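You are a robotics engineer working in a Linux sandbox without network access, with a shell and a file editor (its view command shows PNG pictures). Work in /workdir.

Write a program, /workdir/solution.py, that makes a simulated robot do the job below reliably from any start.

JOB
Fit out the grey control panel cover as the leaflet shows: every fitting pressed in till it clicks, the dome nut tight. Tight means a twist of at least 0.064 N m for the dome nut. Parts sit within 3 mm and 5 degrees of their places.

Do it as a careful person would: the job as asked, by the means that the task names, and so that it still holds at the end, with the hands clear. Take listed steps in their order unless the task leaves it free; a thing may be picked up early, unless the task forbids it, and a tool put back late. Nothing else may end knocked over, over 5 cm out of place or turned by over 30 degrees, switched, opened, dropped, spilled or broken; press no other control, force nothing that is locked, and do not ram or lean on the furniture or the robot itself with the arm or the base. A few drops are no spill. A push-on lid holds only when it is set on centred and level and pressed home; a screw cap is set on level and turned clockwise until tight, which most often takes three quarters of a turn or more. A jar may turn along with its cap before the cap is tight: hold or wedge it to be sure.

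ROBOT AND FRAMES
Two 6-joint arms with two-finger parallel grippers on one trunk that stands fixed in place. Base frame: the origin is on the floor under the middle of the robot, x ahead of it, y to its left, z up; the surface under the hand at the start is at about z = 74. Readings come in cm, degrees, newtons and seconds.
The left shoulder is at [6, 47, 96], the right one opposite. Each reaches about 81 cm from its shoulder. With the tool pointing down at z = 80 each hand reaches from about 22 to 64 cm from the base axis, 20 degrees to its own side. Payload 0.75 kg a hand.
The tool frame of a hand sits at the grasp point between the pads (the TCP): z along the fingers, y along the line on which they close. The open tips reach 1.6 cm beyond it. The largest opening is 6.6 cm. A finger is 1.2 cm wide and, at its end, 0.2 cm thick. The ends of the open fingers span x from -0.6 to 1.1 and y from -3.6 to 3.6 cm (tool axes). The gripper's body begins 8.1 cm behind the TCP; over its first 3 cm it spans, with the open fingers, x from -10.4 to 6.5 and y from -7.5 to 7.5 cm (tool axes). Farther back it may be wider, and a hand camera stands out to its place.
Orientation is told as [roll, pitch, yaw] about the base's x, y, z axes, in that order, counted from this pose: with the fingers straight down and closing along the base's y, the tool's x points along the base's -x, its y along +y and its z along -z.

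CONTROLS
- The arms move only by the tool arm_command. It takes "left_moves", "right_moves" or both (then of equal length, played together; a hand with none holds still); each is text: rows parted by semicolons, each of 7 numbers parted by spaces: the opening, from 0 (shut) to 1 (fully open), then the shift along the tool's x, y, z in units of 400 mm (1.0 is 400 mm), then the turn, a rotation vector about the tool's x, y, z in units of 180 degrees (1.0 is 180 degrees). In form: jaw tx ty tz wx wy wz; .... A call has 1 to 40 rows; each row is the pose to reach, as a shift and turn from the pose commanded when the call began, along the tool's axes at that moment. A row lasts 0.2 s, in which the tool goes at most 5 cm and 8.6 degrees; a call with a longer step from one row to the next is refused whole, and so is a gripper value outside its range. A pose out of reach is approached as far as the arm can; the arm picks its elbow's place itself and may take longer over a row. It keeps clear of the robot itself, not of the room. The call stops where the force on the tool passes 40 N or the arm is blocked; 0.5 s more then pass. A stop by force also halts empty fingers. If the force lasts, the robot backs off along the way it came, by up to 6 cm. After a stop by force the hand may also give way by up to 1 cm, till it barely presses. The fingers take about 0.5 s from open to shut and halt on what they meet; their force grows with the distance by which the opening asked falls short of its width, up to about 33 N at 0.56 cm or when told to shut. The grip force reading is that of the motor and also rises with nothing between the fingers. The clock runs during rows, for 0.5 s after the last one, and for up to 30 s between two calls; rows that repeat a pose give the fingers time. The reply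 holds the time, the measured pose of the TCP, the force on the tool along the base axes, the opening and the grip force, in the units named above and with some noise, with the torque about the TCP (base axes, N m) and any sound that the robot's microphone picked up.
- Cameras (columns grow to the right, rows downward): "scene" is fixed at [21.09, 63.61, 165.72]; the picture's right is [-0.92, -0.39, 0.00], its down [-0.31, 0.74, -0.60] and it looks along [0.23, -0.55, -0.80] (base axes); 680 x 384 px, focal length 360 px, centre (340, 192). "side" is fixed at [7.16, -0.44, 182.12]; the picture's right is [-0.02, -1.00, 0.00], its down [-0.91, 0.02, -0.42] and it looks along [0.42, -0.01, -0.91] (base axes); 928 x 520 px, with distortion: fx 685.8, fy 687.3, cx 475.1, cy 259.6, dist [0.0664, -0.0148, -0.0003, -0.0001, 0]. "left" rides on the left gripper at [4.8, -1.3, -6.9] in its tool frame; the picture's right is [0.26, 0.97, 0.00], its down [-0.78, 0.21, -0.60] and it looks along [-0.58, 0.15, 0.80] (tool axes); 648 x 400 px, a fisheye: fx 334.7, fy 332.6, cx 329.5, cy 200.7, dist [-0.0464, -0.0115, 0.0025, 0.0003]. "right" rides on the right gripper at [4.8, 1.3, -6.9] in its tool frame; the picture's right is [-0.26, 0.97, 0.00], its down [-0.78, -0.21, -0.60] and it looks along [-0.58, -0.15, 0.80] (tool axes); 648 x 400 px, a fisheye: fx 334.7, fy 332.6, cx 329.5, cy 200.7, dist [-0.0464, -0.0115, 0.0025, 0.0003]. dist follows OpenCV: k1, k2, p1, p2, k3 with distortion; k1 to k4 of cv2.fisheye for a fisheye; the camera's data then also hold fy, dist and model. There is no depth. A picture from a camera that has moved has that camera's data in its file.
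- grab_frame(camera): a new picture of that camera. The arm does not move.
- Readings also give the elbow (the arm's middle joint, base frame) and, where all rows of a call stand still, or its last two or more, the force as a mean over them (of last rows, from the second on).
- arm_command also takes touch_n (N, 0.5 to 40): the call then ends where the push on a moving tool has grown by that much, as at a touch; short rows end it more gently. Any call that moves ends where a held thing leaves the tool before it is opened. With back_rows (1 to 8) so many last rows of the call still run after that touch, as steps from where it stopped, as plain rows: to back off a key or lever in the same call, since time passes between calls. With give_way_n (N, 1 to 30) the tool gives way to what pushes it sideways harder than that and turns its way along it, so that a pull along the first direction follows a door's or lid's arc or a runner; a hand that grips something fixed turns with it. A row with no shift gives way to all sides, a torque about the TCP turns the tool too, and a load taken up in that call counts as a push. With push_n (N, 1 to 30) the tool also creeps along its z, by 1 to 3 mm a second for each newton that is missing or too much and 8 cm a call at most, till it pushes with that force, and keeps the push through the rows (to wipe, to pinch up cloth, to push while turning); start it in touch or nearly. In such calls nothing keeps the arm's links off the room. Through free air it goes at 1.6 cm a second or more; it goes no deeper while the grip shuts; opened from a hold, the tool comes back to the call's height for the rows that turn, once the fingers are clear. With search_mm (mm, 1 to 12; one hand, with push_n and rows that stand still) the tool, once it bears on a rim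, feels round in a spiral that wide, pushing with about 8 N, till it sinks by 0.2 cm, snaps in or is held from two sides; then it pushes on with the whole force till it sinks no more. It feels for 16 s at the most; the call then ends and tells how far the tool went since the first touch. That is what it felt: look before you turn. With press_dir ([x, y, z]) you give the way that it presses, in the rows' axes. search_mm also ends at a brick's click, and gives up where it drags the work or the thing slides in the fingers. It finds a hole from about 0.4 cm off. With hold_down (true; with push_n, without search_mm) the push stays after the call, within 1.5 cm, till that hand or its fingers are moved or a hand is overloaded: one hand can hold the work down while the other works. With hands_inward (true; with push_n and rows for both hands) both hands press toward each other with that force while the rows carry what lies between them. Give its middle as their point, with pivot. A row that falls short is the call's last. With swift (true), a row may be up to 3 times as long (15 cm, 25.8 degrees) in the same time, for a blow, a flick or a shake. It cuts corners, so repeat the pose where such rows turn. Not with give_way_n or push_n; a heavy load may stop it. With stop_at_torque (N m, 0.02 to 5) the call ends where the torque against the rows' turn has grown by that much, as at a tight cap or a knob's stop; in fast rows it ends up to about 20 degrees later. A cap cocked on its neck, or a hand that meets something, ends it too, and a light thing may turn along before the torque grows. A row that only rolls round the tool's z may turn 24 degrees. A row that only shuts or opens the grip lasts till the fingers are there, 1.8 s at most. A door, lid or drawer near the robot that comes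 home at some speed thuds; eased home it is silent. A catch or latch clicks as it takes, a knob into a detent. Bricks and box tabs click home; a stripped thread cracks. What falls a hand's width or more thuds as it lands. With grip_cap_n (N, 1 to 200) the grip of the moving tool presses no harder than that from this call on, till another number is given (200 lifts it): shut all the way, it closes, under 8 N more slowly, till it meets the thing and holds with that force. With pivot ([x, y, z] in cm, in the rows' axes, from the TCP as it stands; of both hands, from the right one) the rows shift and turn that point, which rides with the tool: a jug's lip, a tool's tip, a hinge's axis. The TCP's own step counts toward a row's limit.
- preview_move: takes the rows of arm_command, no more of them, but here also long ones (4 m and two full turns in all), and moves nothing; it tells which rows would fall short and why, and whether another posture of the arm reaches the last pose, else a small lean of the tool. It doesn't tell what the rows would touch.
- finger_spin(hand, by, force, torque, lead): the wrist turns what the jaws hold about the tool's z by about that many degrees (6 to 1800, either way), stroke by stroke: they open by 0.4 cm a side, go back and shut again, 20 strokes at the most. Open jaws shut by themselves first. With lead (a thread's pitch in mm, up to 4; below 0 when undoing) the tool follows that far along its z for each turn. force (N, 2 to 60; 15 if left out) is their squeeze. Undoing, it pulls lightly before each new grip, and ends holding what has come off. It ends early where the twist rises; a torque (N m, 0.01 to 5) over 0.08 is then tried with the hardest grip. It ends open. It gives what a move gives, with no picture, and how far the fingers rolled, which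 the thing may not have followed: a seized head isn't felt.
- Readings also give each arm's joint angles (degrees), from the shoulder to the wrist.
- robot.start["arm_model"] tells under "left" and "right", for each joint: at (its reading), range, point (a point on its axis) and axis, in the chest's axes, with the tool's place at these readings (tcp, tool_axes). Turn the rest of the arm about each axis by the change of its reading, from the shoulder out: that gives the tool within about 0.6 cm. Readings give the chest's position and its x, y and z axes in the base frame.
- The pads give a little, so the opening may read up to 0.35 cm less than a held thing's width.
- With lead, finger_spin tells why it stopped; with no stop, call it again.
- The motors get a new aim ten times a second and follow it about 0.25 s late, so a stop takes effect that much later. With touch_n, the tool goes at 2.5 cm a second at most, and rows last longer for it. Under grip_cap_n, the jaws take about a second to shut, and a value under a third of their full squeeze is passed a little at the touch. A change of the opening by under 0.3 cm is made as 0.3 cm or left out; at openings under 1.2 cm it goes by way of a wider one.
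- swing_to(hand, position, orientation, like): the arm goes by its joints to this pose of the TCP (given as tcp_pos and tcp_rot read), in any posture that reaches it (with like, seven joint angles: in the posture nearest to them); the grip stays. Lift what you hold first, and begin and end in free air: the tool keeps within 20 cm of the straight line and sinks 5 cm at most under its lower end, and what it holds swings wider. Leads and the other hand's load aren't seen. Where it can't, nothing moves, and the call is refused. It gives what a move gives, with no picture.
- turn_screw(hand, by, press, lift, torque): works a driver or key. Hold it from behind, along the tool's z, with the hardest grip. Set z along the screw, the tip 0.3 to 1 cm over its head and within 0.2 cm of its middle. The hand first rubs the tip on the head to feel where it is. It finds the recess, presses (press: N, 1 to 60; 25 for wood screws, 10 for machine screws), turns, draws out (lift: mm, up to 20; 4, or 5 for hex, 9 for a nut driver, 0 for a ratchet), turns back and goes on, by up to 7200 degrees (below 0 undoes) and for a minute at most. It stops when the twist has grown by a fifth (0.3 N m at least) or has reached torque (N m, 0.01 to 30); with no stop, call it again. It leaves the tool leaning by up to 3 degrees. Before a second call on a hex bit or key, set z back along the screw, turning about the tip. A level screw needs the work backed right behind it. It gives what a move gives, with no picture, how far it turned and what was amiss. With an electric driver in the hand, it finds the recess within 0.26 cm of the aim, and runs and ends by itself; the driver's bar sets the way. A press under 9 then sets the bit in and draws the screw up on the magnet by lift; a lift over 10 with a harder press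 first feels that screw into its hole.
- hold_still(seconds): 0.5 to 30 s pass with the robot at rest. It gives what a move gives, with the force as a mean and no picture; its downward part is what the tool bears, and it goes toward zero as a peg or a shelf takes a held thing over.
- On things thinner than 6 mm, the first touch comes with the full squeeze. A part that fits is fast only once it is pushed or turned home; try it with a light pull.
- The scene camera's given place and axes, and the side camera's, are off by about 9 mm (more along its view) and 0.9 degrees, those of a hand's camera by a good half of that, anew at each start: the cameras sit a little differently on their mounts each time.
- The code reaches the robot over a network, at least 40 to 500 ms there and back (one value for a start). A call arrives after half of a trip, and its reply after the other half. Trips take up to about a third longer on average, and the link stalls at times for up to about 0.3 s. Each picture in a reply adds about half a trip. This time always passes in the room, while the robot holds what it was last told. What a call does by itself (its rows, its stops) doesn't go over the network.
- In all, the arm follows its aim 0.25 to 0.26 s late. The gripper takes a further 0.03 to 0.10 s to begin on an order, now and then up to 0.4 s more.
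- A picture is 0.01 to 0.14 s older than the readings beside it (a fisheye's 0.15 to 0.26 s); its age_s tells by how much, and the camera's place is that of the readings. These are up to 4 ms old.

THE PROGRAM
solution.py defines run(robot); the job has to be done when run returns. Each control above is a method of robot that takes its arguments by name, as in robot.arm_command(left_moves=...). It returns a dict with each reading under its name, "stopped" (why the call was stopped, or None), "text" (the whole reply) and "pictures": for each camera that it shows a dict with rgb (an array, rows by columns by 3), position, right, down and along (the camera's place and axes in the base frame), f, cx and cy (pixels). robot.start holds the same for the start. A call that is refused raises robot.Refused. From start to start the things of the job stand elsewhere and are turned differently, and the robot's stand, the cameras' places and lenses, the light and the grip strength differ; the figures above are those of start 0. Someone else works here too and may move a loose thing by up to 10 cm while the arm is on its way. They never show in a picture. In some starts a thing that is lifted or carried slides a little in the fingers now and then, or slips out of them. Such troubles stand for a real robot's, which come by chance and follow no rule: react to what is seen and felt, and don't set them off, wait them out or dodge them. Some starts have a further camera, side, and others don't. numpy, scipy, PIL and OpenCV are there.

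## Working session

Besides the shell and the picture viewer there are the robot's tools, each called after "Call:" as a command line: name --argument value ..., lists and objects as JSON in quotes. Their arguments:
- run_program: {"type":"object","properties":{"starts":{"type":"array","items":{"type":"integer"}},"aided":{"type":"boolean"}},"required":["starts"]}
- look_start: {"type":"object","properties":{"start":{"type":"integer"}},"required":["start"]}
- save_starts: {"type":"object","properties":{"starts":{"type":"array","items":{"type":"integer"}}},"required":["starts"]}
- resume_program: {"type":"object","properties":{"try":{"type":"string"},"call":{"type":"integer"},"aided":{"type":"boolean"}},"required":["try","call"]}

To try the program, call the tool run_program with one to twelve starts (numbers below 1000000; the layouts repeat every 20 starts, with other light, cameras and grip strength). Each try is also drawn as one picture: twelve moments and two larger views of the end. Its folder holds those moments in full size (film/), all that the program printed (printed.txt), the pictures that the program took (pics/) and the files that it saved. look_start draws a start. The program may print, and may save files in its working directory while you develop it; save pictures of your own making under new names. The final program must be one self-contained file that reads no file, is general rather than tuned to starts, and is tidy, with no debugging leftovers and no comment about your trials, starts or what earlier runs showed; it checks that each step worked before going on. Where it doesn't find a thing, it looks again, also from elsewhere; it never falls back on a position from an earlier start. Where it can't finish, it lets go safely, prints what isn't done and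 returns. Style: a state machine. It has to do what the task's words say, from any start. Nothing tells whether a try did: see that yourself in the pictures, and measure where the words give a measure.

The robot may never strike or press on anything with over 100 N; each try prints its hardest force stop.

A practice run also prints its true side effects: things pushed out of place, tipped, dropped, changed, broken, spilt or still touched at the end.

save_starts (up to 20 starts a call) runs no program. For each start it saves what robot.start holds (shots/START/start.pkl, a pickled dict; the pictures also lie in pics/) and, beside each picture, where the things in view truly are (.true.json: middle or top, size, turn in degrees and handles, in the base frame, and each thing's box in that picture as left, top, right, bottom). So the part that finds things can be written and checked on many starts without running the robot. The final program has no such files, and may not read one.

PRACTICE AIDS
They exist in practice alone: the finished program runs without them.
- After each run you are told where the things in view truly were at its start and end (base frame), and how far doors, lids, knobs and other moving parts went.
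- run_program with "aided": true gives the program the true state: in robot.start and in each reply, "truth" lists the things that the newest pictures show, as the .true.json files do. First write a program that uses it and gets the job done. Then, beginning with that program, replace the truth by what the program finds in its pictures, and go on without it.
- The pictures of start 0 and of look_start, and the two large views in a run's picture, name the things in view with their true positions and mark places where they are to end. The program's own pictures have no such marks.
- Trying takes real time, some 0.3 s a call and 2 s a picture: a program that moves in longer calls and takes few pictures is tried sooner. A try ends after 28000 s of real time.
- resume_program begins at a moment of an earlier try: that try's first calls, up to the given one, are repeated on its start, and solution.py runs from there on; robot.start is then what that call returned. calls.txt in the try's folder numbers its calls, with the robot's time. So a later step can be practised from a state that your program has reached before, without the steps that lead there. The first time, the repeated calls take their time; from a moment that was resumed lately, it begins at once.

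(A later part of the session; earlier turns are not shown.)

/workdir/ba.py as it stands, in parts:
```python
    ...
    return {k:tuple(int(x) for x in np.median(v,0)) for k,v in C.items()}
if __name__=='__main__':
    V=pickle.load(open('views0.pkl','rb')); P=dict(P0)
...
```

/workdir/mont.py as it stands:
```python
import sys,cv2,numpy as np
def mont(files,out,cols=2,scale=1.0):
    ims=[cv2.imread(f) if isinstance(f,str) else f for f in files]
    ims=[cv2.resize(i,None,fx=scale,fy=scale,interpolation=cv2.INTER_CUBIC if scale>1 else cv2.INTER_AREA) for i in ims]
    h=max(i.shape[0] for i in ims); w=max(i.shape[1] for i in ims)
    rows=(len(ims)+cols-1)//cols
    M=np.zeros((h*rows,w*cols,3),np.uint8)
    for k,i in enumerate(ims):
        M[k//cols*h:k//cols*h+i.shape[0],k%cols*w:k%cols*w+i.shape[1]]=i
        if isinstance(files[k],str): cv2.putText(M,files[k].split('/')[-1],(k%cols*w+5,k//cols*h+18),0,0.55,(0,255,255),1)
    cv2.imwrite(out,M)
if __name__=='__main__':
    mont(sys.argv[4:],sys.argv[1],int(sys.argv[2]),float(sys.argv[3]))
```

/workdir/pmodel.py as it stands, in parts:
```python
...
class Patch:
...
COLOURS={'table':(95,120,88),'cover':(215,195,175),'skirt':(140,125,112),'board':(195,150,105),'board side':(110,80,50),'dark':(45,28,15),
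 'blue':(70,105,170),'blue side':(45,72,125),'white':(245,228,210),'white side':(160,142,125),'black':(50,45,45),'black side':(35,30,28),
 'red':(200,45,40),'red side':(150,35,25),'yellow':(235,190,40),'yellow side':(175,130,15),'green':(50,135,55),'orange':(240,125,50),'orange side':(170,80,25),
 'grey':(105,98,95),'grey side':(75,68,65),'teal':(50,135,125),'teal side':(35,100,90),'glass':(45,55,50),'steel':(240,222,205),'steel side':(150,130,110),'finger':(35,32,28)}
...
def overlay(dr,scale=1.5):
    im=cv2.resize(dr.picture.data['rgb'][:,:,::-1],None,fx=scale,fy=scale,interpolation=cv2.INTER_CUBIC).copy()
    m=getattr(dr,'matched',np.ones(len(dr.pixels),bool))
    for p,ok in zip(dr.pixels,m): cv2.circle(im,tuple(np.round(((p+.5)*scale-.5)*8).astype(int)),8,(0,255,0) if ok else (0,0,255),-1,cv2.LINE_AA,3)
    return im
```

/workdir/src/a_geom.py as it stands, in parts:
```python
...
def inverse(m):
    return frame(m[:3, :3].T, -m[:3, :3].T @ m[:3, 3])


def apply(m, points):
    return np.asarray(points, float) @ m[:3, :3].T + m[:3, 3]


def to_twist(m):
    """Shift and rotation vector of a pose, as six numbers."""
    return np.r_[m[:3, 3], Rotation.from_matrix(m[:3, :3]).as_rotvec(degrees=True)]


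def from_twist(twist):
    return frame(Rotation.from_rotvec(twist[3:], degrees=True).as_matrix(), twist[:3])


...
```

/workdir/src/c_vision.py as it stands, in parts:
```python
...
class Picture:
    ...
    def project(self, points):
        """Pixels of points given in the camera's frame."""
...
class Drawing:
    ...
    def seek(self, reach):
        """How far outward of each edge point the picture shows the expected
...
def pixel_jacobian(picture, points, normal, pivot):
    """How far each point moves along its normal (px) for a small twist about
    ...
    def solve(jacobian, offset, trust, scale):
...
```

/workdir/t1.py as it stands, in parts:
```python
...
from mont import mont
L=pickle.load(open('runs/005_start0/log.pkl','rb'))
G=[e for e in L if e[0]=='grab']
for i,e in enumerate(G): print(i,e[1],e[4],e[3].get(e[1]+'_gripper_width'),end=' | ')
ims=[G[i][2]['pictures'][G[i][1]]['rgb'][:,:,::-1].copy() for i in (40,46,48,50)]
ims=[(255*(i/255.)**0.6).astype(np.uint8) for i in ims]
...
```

View /workdir/v/m1.png

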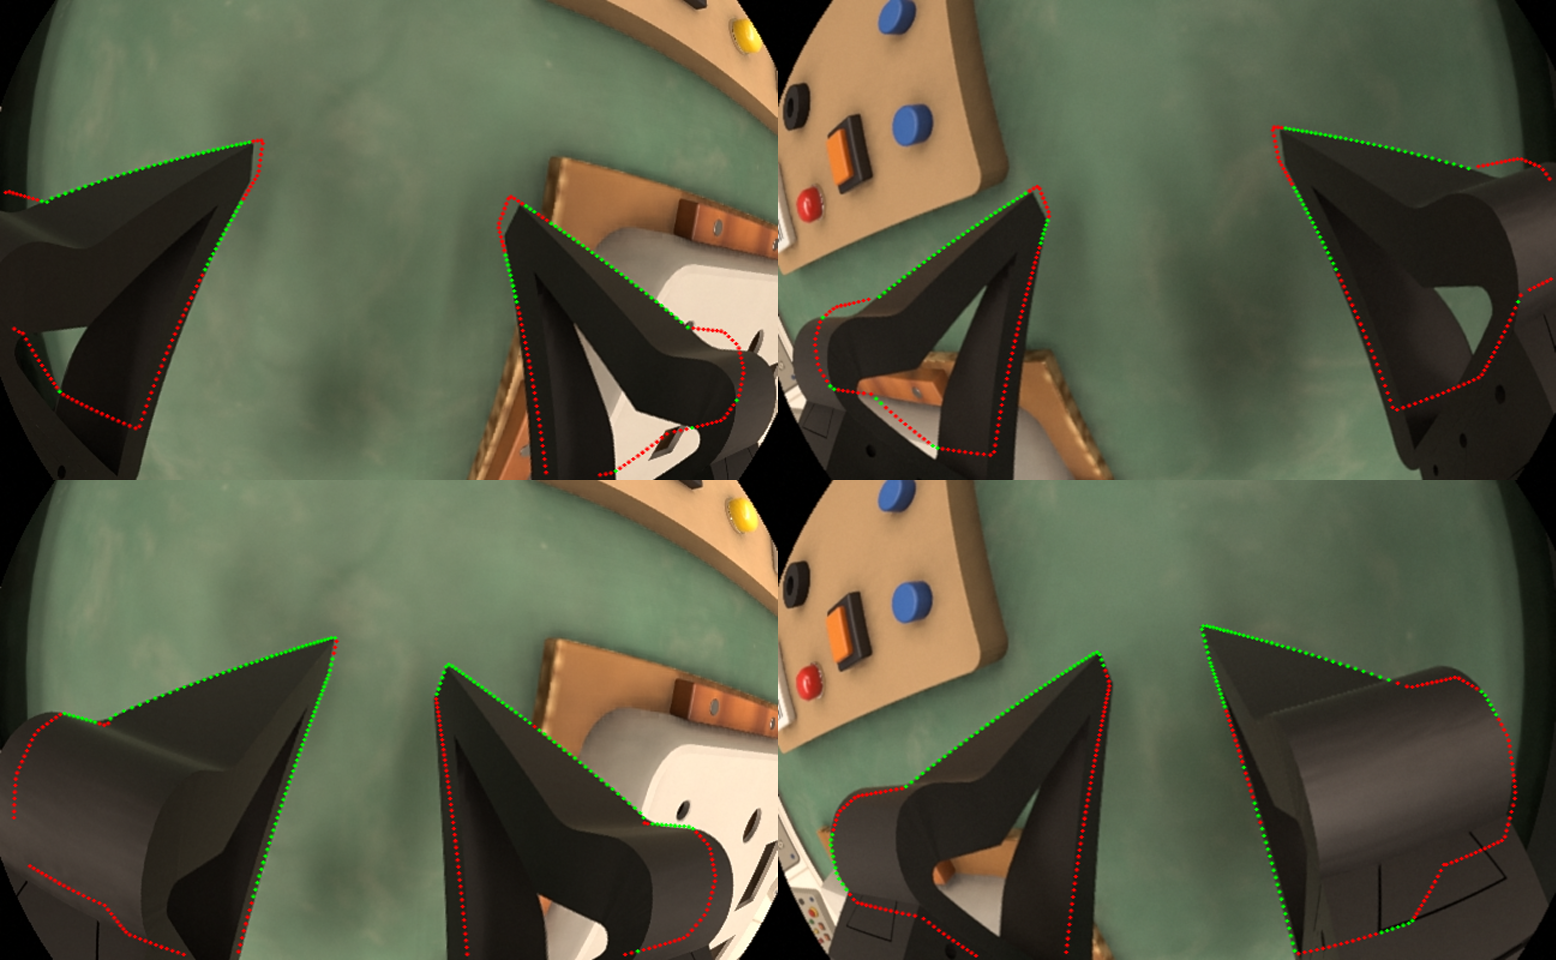

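```bash
cd /workdir; export OMP_NUM_THREADS=1; cat > fing.py <<'E'
from ba import *
from kin import pose as rpose
COLOURS.update({'table':(124,143,116),'finger':(42,38,34)})
L=pickle.load(open('runs/005_start0/log.pkl','rb'))
G=[e for e in L if e[0]=='grab']
def mount(e): return inverse(Picture(e[2]['pictures'][e[1]]).pose)@rpose(e[3],e[1])
F0=dict(xa=.7,xb=-.19,za=1.31,zb=1.16,tt=.1,xk=1.68,xko=1.48,zk=-4.16,zko=-3.73,yki=.65,yko=2.72,xe=-2.8,yei=.7,xc=1.25,zc=-5.3,rc=1.05,yco=2.8,y0=0.0)
def finger(p,w,s):
    W=[(p['xa'],0,p['za']),(p['xb'],0,p['zb']),(p['xa'],p['tt'],p['za']),(p['xb'],p['tt'],p['zb']),(p['xk'],p['yki'],p['zk']),(p['xko'],p['yko'],p['zko']),(p['xe'],p['yei'],-7),(p['xe'],2.8,-7),(1,.8,-6.2),(1,2.8,-6.2)]
    B=[(p['xc']+p['rc']*np.cos(a),y,p['zc']+p['rc']*np.sin(a)) for a in np.radians([-60,-30,0,20,40,60,80,180]) for y in (.75,p['yco'])]
    base=[(x,y,z) for x,z in ((1.6,-6.2),(-2.3,-6.0),(-2.5,-9),(1.6,-8)) for y in (.9,3.3)]
    return [Patch([(np.array(x)+(0,w/2+p['y0'],0))*(1,s,1)],'finger',t) for x,t in ((W,1),(B,.5),(base,0))]
def hand(p,w): return finger(p,w,1)+finger(p,w,-1)
def joint(V,groups,M0,P,keys,rounds):
    # V: (group,width,picdata); M0[group]: tool pose in camera
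    tw={g:np.zeros(6) for g in groups}; pics=[Picture(v[2]) for v in V]; P=dict(P); P00=dict(P)
    sig=np.array([.25,.25,.25,.4,.4,.4]); n=len(keys)
    for reach in rounds:
        N=n+6*len(groups); H=np.zeros((N,N)); g=np.zeros(N); st=[]; drs=[]
        H[:n,:n]+=np.eye(n)/.5**2; g[:n]-=np.array([P[k]-P00[k] for k in keys])/.5**2
        for i,gr in enumerate(groups): s=slice(n+6*i,n+6*i+6); H[s,s]+=np.diag(1/sig**2); g[s]-=tw[gr]/sig**2
        for v,pic in zip(V,pics):
            pose=from_twist(tw[v[0]])@M0[v[0]]; pat=hand(P,v[1])
            _,_,dr=fit(pic,[(pat,pose)],[0],np.eye(4),[1]*6,reaches=()); off,cl=dr.seek(reach); drs.append(dr)
            def pts(pat):
                out=np.zeros((len(dr.label),3))
                for l in np.unique(dr.label):
                    m=dr.label==l; s=dr.source[m]; sh=np.array(pat[l-1].shapes); k=s[:,0].astype(int)
                    out[m]=sh[k,s[:,1].astype(int)]*(1-s[:,3:])+sh[k,s[:,2].astype(int)]*s[:,3:]
                return out
            base=pic.project(apply(pose,pts(pat))); J=np.zeros((len(off),N))
            for j,key in enumerate(keys):
                Q=dict(P); Q[key]+=1e-3
                J[:,j]=((pic.project(apply(pose,pts(hand(Q,v[1]))))-base)*dr.normal).sum(1)*1e3
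            i=groups.index(v[0]); J[:,n+6*i:n+6*i+6]=pixel_jacobian(pic,dr.seen,dr.normal,np.eye(4))
            w=dr.trust*cl/(1+(off/(0.7+0.5*reach))**2)**2/4
            H+=(J.T*w)@J; g+=(J.T*w)@off; st.append(dr.matched.mean())
        d=np.linalg.solve(H,g)
        for j,k in enumerate(keys): P[k]+=d[j]
        for i,gr in enumerate(groups): tw[gr]+=d[n+6*i:n+6*i+6]
        print(reach,np.array(st)[:14],np.mean(st),flush=True)
    return P,tw,drs
if __name__=='__main__':
    V=[(e[1],e[3][e[1]+'_gripper_width'],e[2]['pictures'][e[1]]) for e in G[40:52]]
    M0={h:np.mean([mount(e) for e in G[40:52] if e[1]==h],0) for h in ('left','right')}
    P,tw,drs=joint(V,['left','right'],M0,F0,list(F0),(20,20,15,15,10,10,6,6,4,3,2,2))
    print({k:round(v,3) for k,v in P.items()},tw); json.dump(P,open('F.json','w'))
    mont([overlay(d,1.0) for d in (drs[0],drs[1],drs[6],drs[9])],'v/m1.png',2,1.2)
E
python3 fing.py
```

```text
20 [0.17 0.05 0.17 0.05 0.17 0.02 0.18 0.02 0.11 0.02 0.09 0.02] 0.08756227661005093
20 [0.7  0.17 0.78 0.16 0.69 0.16 0.67 0.21 0.69 0.09 0.22 0.14] 0.39130769281923633
15 [0.89 0.57 0.89 0.57 0.89 0.43 0.8  0.43 0.64 0.38 0.44 0.13] 0.5866069171601523
15 [0.94 0.9  0.93 0.91 0.92 0.77 0.92 0.79 0.72 0.67 0.45 0.54] 0.7873243249645632
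10 [0.96 0.89 0.93 0.9  0.92 0.76 0.93 0.74 0.74 0.61 0.4  0.53] 0.7752055744206169
10 [0.96 0.89 0.94 0.9  0.92 0.74 0.92 0.73 0.78 0.64 0.36 0.5 ] 0.7728213734496653
6 [0.96 0.81 0.94 0.9  0.92 0.74 0.92 0.72 0.78 0.66 0.36 0.51] 0.7680373093548946
6 [0.96 0.88 0.94 0.89 0.92 0.73 0.92 0.72 0.79 0.57 0.28 0.54] 0.7617849281428888
4 [0.96 0.88 0.94 0.89 0.92 0.72 0.93 0.7  0.79 0.63 0.26 0.53] 0.7606430622187351
3 [0.95 0.89 0.94 0.89 0.92 0.71 0.92 0.69 0.8  0.65 0.21 0.51] 0.7572458922401051
2 [0.95 0.88 0.94 0.89 0.92 0.72 0.91 0.69 0.81 0.66 0.21 0.46] 0.752833585365781
2 [0.96 0.88 0.94 0.89 0.91 0.73 0.91 0.69 0.82 0.68 0.2  0.39] 0.7502719891889612
{'xa': np.float64(0.539), 'xb': np.float64(-0.458), 'za': np.float64(1.565), 'zb': np.float64(1.542), 'tt': np.float64(0.173), 'xk': np.float64(1.689), 'xko': np.float64(1.577), 'zk': np.float64(-4.157), 'zko': np.float64(-3.724), 'yki': np.float64(0.617), 'yko': np.float64(2.473), 'xe': np.float64(-3.546), 'yei': np.float64(0.853), 'xc': np.float64(1.376), 'zc': np.float64(-5.087), 'rc': np.float64(1.08), 'yco': np.float64(2.534), 'y0': np.float64(-0.003)} {'left': array([-0.14, -0.01, -0.29,  0.22, -0.23, -0.09]), 'right': array([-0.48, -0.46,  0.32, -0.04,  0.31, -0.16])}
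```

View /workdir/v/m1.png

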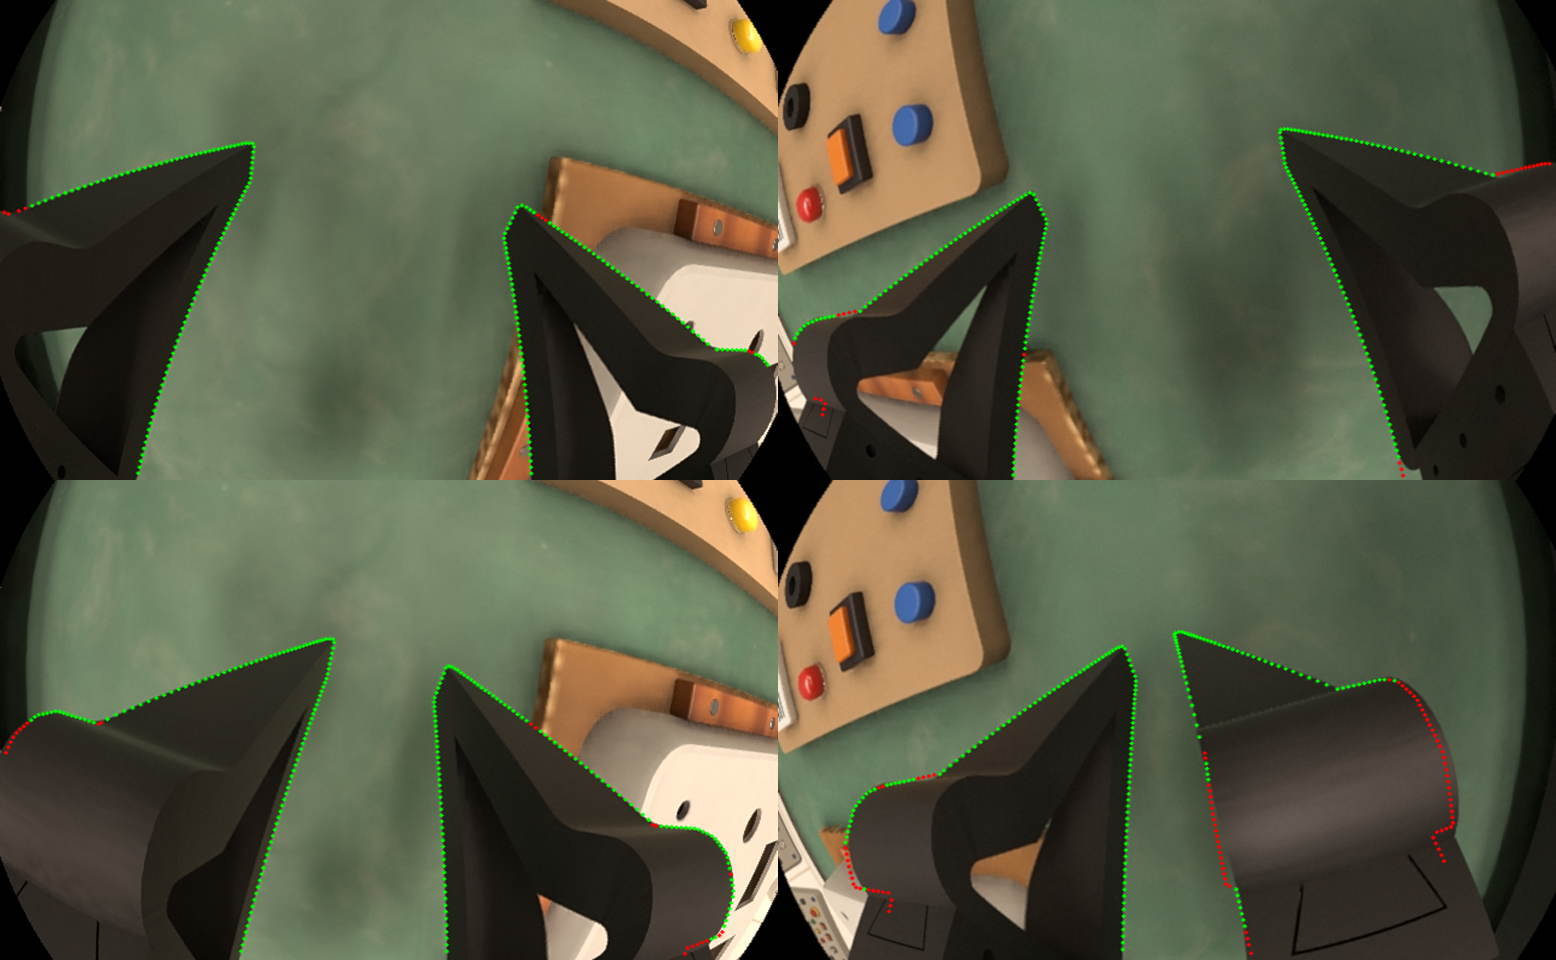

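```bash
cd /workdir; export OMP_NUM_THREADS=1; cat > t1.py <<'E'
from fing import *
P=json.load(open('F.json')); ims=[]; T={'left':[],'right':[]}; MM={'left':[],'right':[]}
for s in range(20):
    st=pickle.load(open(f'shots/{s}/start.pkl','rb'))
    for h in ('left','right'):
        pic=Picture(st['pictures'][h]); M=inverse(pic.pose)@rpose(st,h); MM[h].append(inverse(M))
        mo,sd,dr=fit(pic,[(hand(P,st[h+'_gripper_width']),M)],[0],np.eye(4),[.3,.3,.3,.5,.5,.5],reaches=(14,10,7,5,3,2),coarse=True)
        tw=to_twist(mo); T[h].append(tw); print(s,h,st[h+'_gripper_width'],tw,sd,'%.2f'%dr.matched.mean(),pic.focal,pic.centre); ims.append(overlay(dr,.5))
for h in T: print(h,np.mean(T[h],0),np.std(T[h],0)); print(np.round(np.mean(MM[h],0),4),np.std(MM[h],0).max())
mont(ims,'v/m1.png',6,1.0)
E
python3 t1.py
```

```text
0 left 6.59 [-0.18  0.02 -0.29  0.11 -0.19 -0.05] [0.04 0.02 0.02 0.17 0.26 0.08] 0.96 [334.7 332.6] [329.  200.2]
0 right 6.59 [-0.46 -0.55  0.29  0.06  0.25 -0.16] [0.04 0.02 0.02 0.16 0.24 0.09] 0.93 [334.7 332.6] [329.  200.2]
1 left 6.6 [-0.18 -0.15  0.48 -0.2  -0.32 -0.16] [0.05 0.02 0.02 0.17 0.27 0.09] 0.90 [334.7 332.6] [329.  200.2]
1 right 6.6 [ 0.05 -0.32 -0.55  0.06 -0.19 -0.02] [0.04 0.02 0.02 0.16 0.23 0.08] 0.99 [334.7 332.6] [329.  200.2]
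2 left 6.59 [-0.33 -0.75  0.66 -0.32 -0.37 -0.28] [0.05 0.03 0.02 0.18 0.25 0.1 ] 0.86 [334.7 332.6] [329.  200.2]
2 right 6.59 [-0.02 -0.64 -0.89 -0.4   0.61  0.35] [0.03 0.02 0.02 0.16 0.21 0.08] 0.95 [334.7 332.6] [329.  200.2]
3 left 6.6 [ 0.02  0.02 -0.54 -0.21 -0.01 -0.5 ] [0.05 0.02 0.03 0.18 0.28 0.09] 0.91 [334.7 332.6] [329.  200.2]
3 right 6.6 [-0.22 -0.07 -0.5  -0.    0.3   0.13] [0.04 0.02 0.02 0.17 0.25 0.08] 0.96 [334.7 332.6] [329.  200.2]
4 left 6.61 [-0.18  0.24 -0.22  0.27 -0.25  0.15] [0.05 0.02 0.03 0.18 0.29 0.09] 0.94 [334.7 332.6] [329.  200.2]
4 right 6.61 [-0.4  -0.48  0.19 -0.01 -0.01  0.26] [0.04 0.02 0.02 0.17 0.24 0.09] 0.92 [334.7 332.6] [329.  200.2]
5 left 6.59 [ 0.49  0.04 -0.34 -0.69  0.03  0.11] [0.04 0.02 0.03 0.18 0.27 0.09] 0.91 [334.7 332.6] [329.  200.2]
5 right 6.59 [ 0.15 -0.65 -0.2  -0.06 -0.19 -0.4 ] [0.04 0.02 0.02 0.17 0.23 0.08] 0.94 [334.7 332.6] [329.  200.2]
6 left 6.6 [ 0.37 -0.47 -0.25 -0.12  0.09  0.15] [0.04 0.02 0.02 0.17 0.23 0.09] 0.91 [334.7 332.6] [329.  200.2]
6 right 6.6 [-0.09 -0.05  0.27 -0.1   0.38 -0.4 ] [0.05 0.02 0.02 0.16 0.27 0.09] 0.95 [334.7 332.6] [329.  200.2]
7 left 6.6 [-0.17 -0.24 -1.05 -0.11 -0.2   0.22] [0.04 0.02 0.02 0.16 0.24 0.08] 0.94 [334.7 332.6] [329.  200.2]
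7 right 6.6 [ 0.43  0.25 -0.65 -0.22  0.14 -0.12] [0.05 0.02 0.02 0.18 0.28 0.09] 0.95 [334.7 332.6] [329.  200.2]
8 left 6.59 [-0.21 -0.07 -0.42 -0.28  0.05 -0.53] [0.04 0.02 0.03 0.18 0.27 0.09] 0.92 [334.7 332.6] [329.  200.2]
8 right 6.59 [ 0.02 -0.33  1.45  0.02  0.41 -0.47] [0.05 0.03 0.03 0.18 0.27 0.1 ] 0.91 [334.7 332.6] [329.  200.2]
9 left 6.59 [ 0.31 -0.5   1.23 -0.14 -0.09 -0.29] [0.05 0.03 0.02 0.19 0.26 0.11] 0.85 [334.7 332.6] [329.  200.2]
9 right 6.59 [-0.64 -0.14 -0.03 -0.02  0.2   0.37] [0.04 0.02 0.02 0.17 0.25 0.09] 0.98 [334.7 332.6] [329.  200.2]
10 left 6.6 [ 0.68 -0.37 -0.85 -0.23  0.12 -0.63] [0.04 0.02 0.02 0.17 0.23 0.08] 0.94 [334.7 332.6] [329.  200.2]
10 right 6.6 [-0.37 -0.32  0.04 -0.26  0.14 -0.37] [0.04 0.02 0.02 0.17 0.25 0.08] 0.95 [334.7 332.6] [329.  200.2]
11 left 6.6 [ 0.27 -0.69  0.45  0.17 -0.67  0.72] [0.08 0.06 0.13 0.27 0.35 0.16] 0.52 [334.7 332.6] [329.  200.2]
11 right 6.6 [-0.16 -0.12 -0.48  0.02  0.15  0.35] [0.04 0.02 0.02 0.17 0.25 0.08] 0.99 [334.7 332.6] [329.  200.2]
12 left 6.6 [ 0.08 -0.21 -0.54 -0.04 -0.23  0.45] [0.04 0.02 0.02 0.16 0.25 0.08] 0.97 [334.7 332.6] [329.  200.2]
12 right 6.6 [ 0.26 -0.25  0.78  0.02 -0.54 -0.13] [0.05 0.02 0.02 0.17 0.28 0.09] 0.92 [334.7 332.6] [329.  200.2]
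13 left 6.59 [ 0.03 -0.02 -0.23  0.22 -0.13 -0.19] [0.04 0.02 0.03 0.18 0.27 0.09] 0.94 [334.7 332.6] [329.  200.2]
13 right 6.59 [-0.47 -0.93 -0.42  0.09  0.24  0.22] [0.03 0.02 0.02 0.17 0.21 0.08] 0.89 [334.7 332.6] [329.  200.2]
14 left 6.59 [-0.15 -0.78  0.04 -0.41  0.03 -0.18] [0.04 0.02 0.02 0.17 0.24 0.09] 0.87 [334.7 332.6] [329.  200.2]
14 right 6.59 [-0.26 -0.37  0.76 -0.08 -0.32  0.19] [0.05 0.02 0.02 0.17 0.26 0.09] 0.90 [334.7 332.6] [329.  200.2]
15 left 6.59 [-0.16 -0.66 -0.36  0.15 -0.17 -0.  ] [0.04 0.03 0.02 0.18 0.24 0.09] 0.84 [334.7 332.6] [329.  200.2]
15 right 6.59 [-0.03 -0.04 -0.39  0.22  0.22 -0.1 ] [0.04 0.02 0.02 0.17 0.25 0.08] 0.97 [334.7 332.6] [329.  200.2]
16 left 6.6 [ 0.66 -0.15 -0.53 -0.42  0.06 -0.08] [0.04 0.02 0.02 0.17 0.24 0.09] 0.93 [334.7 332.6] [329.  200.2]
16 right 6.6 [ 0.16 -0.21  0.03  0.14  0.05  0.03] [0.04 0.02 0.02 0.17 0.26 0.09] 0.94 [334.7 332.6] [329.  200.2]
17 left 6.6 [ 0.17  0.07 -1.07 -0.3   0.15  0.12] [0.04 0.02 0.02 0.17 0.25 0.08] 0.96 [334.7 332.6] [329.  200.2]
17 right 6.6 [-0.02 -0.41  1.19 -0.37 -0.2   0.15] [0.05 0.03 0.03 0.18 0.28 0.1 ] 0.90 [334.7 332.6] [329.  200.2]
18 left 6.59 [-0.23 -0.31 -0.35 -0.1  -0.37  0.02] [0.04 0.02 0.02 0.17 0.26 0.08] 0.90 [334.7 332.6] [329.  200.2]
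18 right 6.59 [ 0.2  -0.34  0.57 -0.37  0.16 -0.2 ] [0.05 0.02 0.02 0.17 0.26 0.09] 0.89 [334.7 332.6] [329.  200.2]
19 left 6.59 [ 0.2   0.01 -0.58  0.19  0.31 -0.  ] [0.04 0.02 0.02 0.17 0.25 0.08] 0.96 [334.7 332.6] [329.  200.2]
19 right 6.59 [ 0.41 -0.26 -0.18  0.07  0.18 -0.15] [0.11 0.12 0.25 0.41 0.45 0.35] 0.25 [334.7 332.6] [329.  200.2]
left [ 0.07 -0.25 -0.24 -0.12 -0.11 -0.05] [0.3  0.3  0.56 0.25 0.22 0.32]
[[ 0.26 -0.78 -0.58  4.79]
 [ 0.97  0.21  0.15 -1.26]
 [ 0.   -0.6   0.8  -6.9 ]
 [ 0.    0.    0.    1.  ]] 0.08159335879273034
right [-0.07 -0.31  0.06 -0.06  0.1  -0.02] [0.29 0.26 0.61 0.17 0.27 0.26]
[[-0.26 -0.78 -0.58  4.78]
 [ 0.97 -0.21 -0.15  1.26]
 [ 0.   -0.6   0.8  -6.85]
 [ 0.    0.    0.    1.  ]] 0.055790513110806315
```

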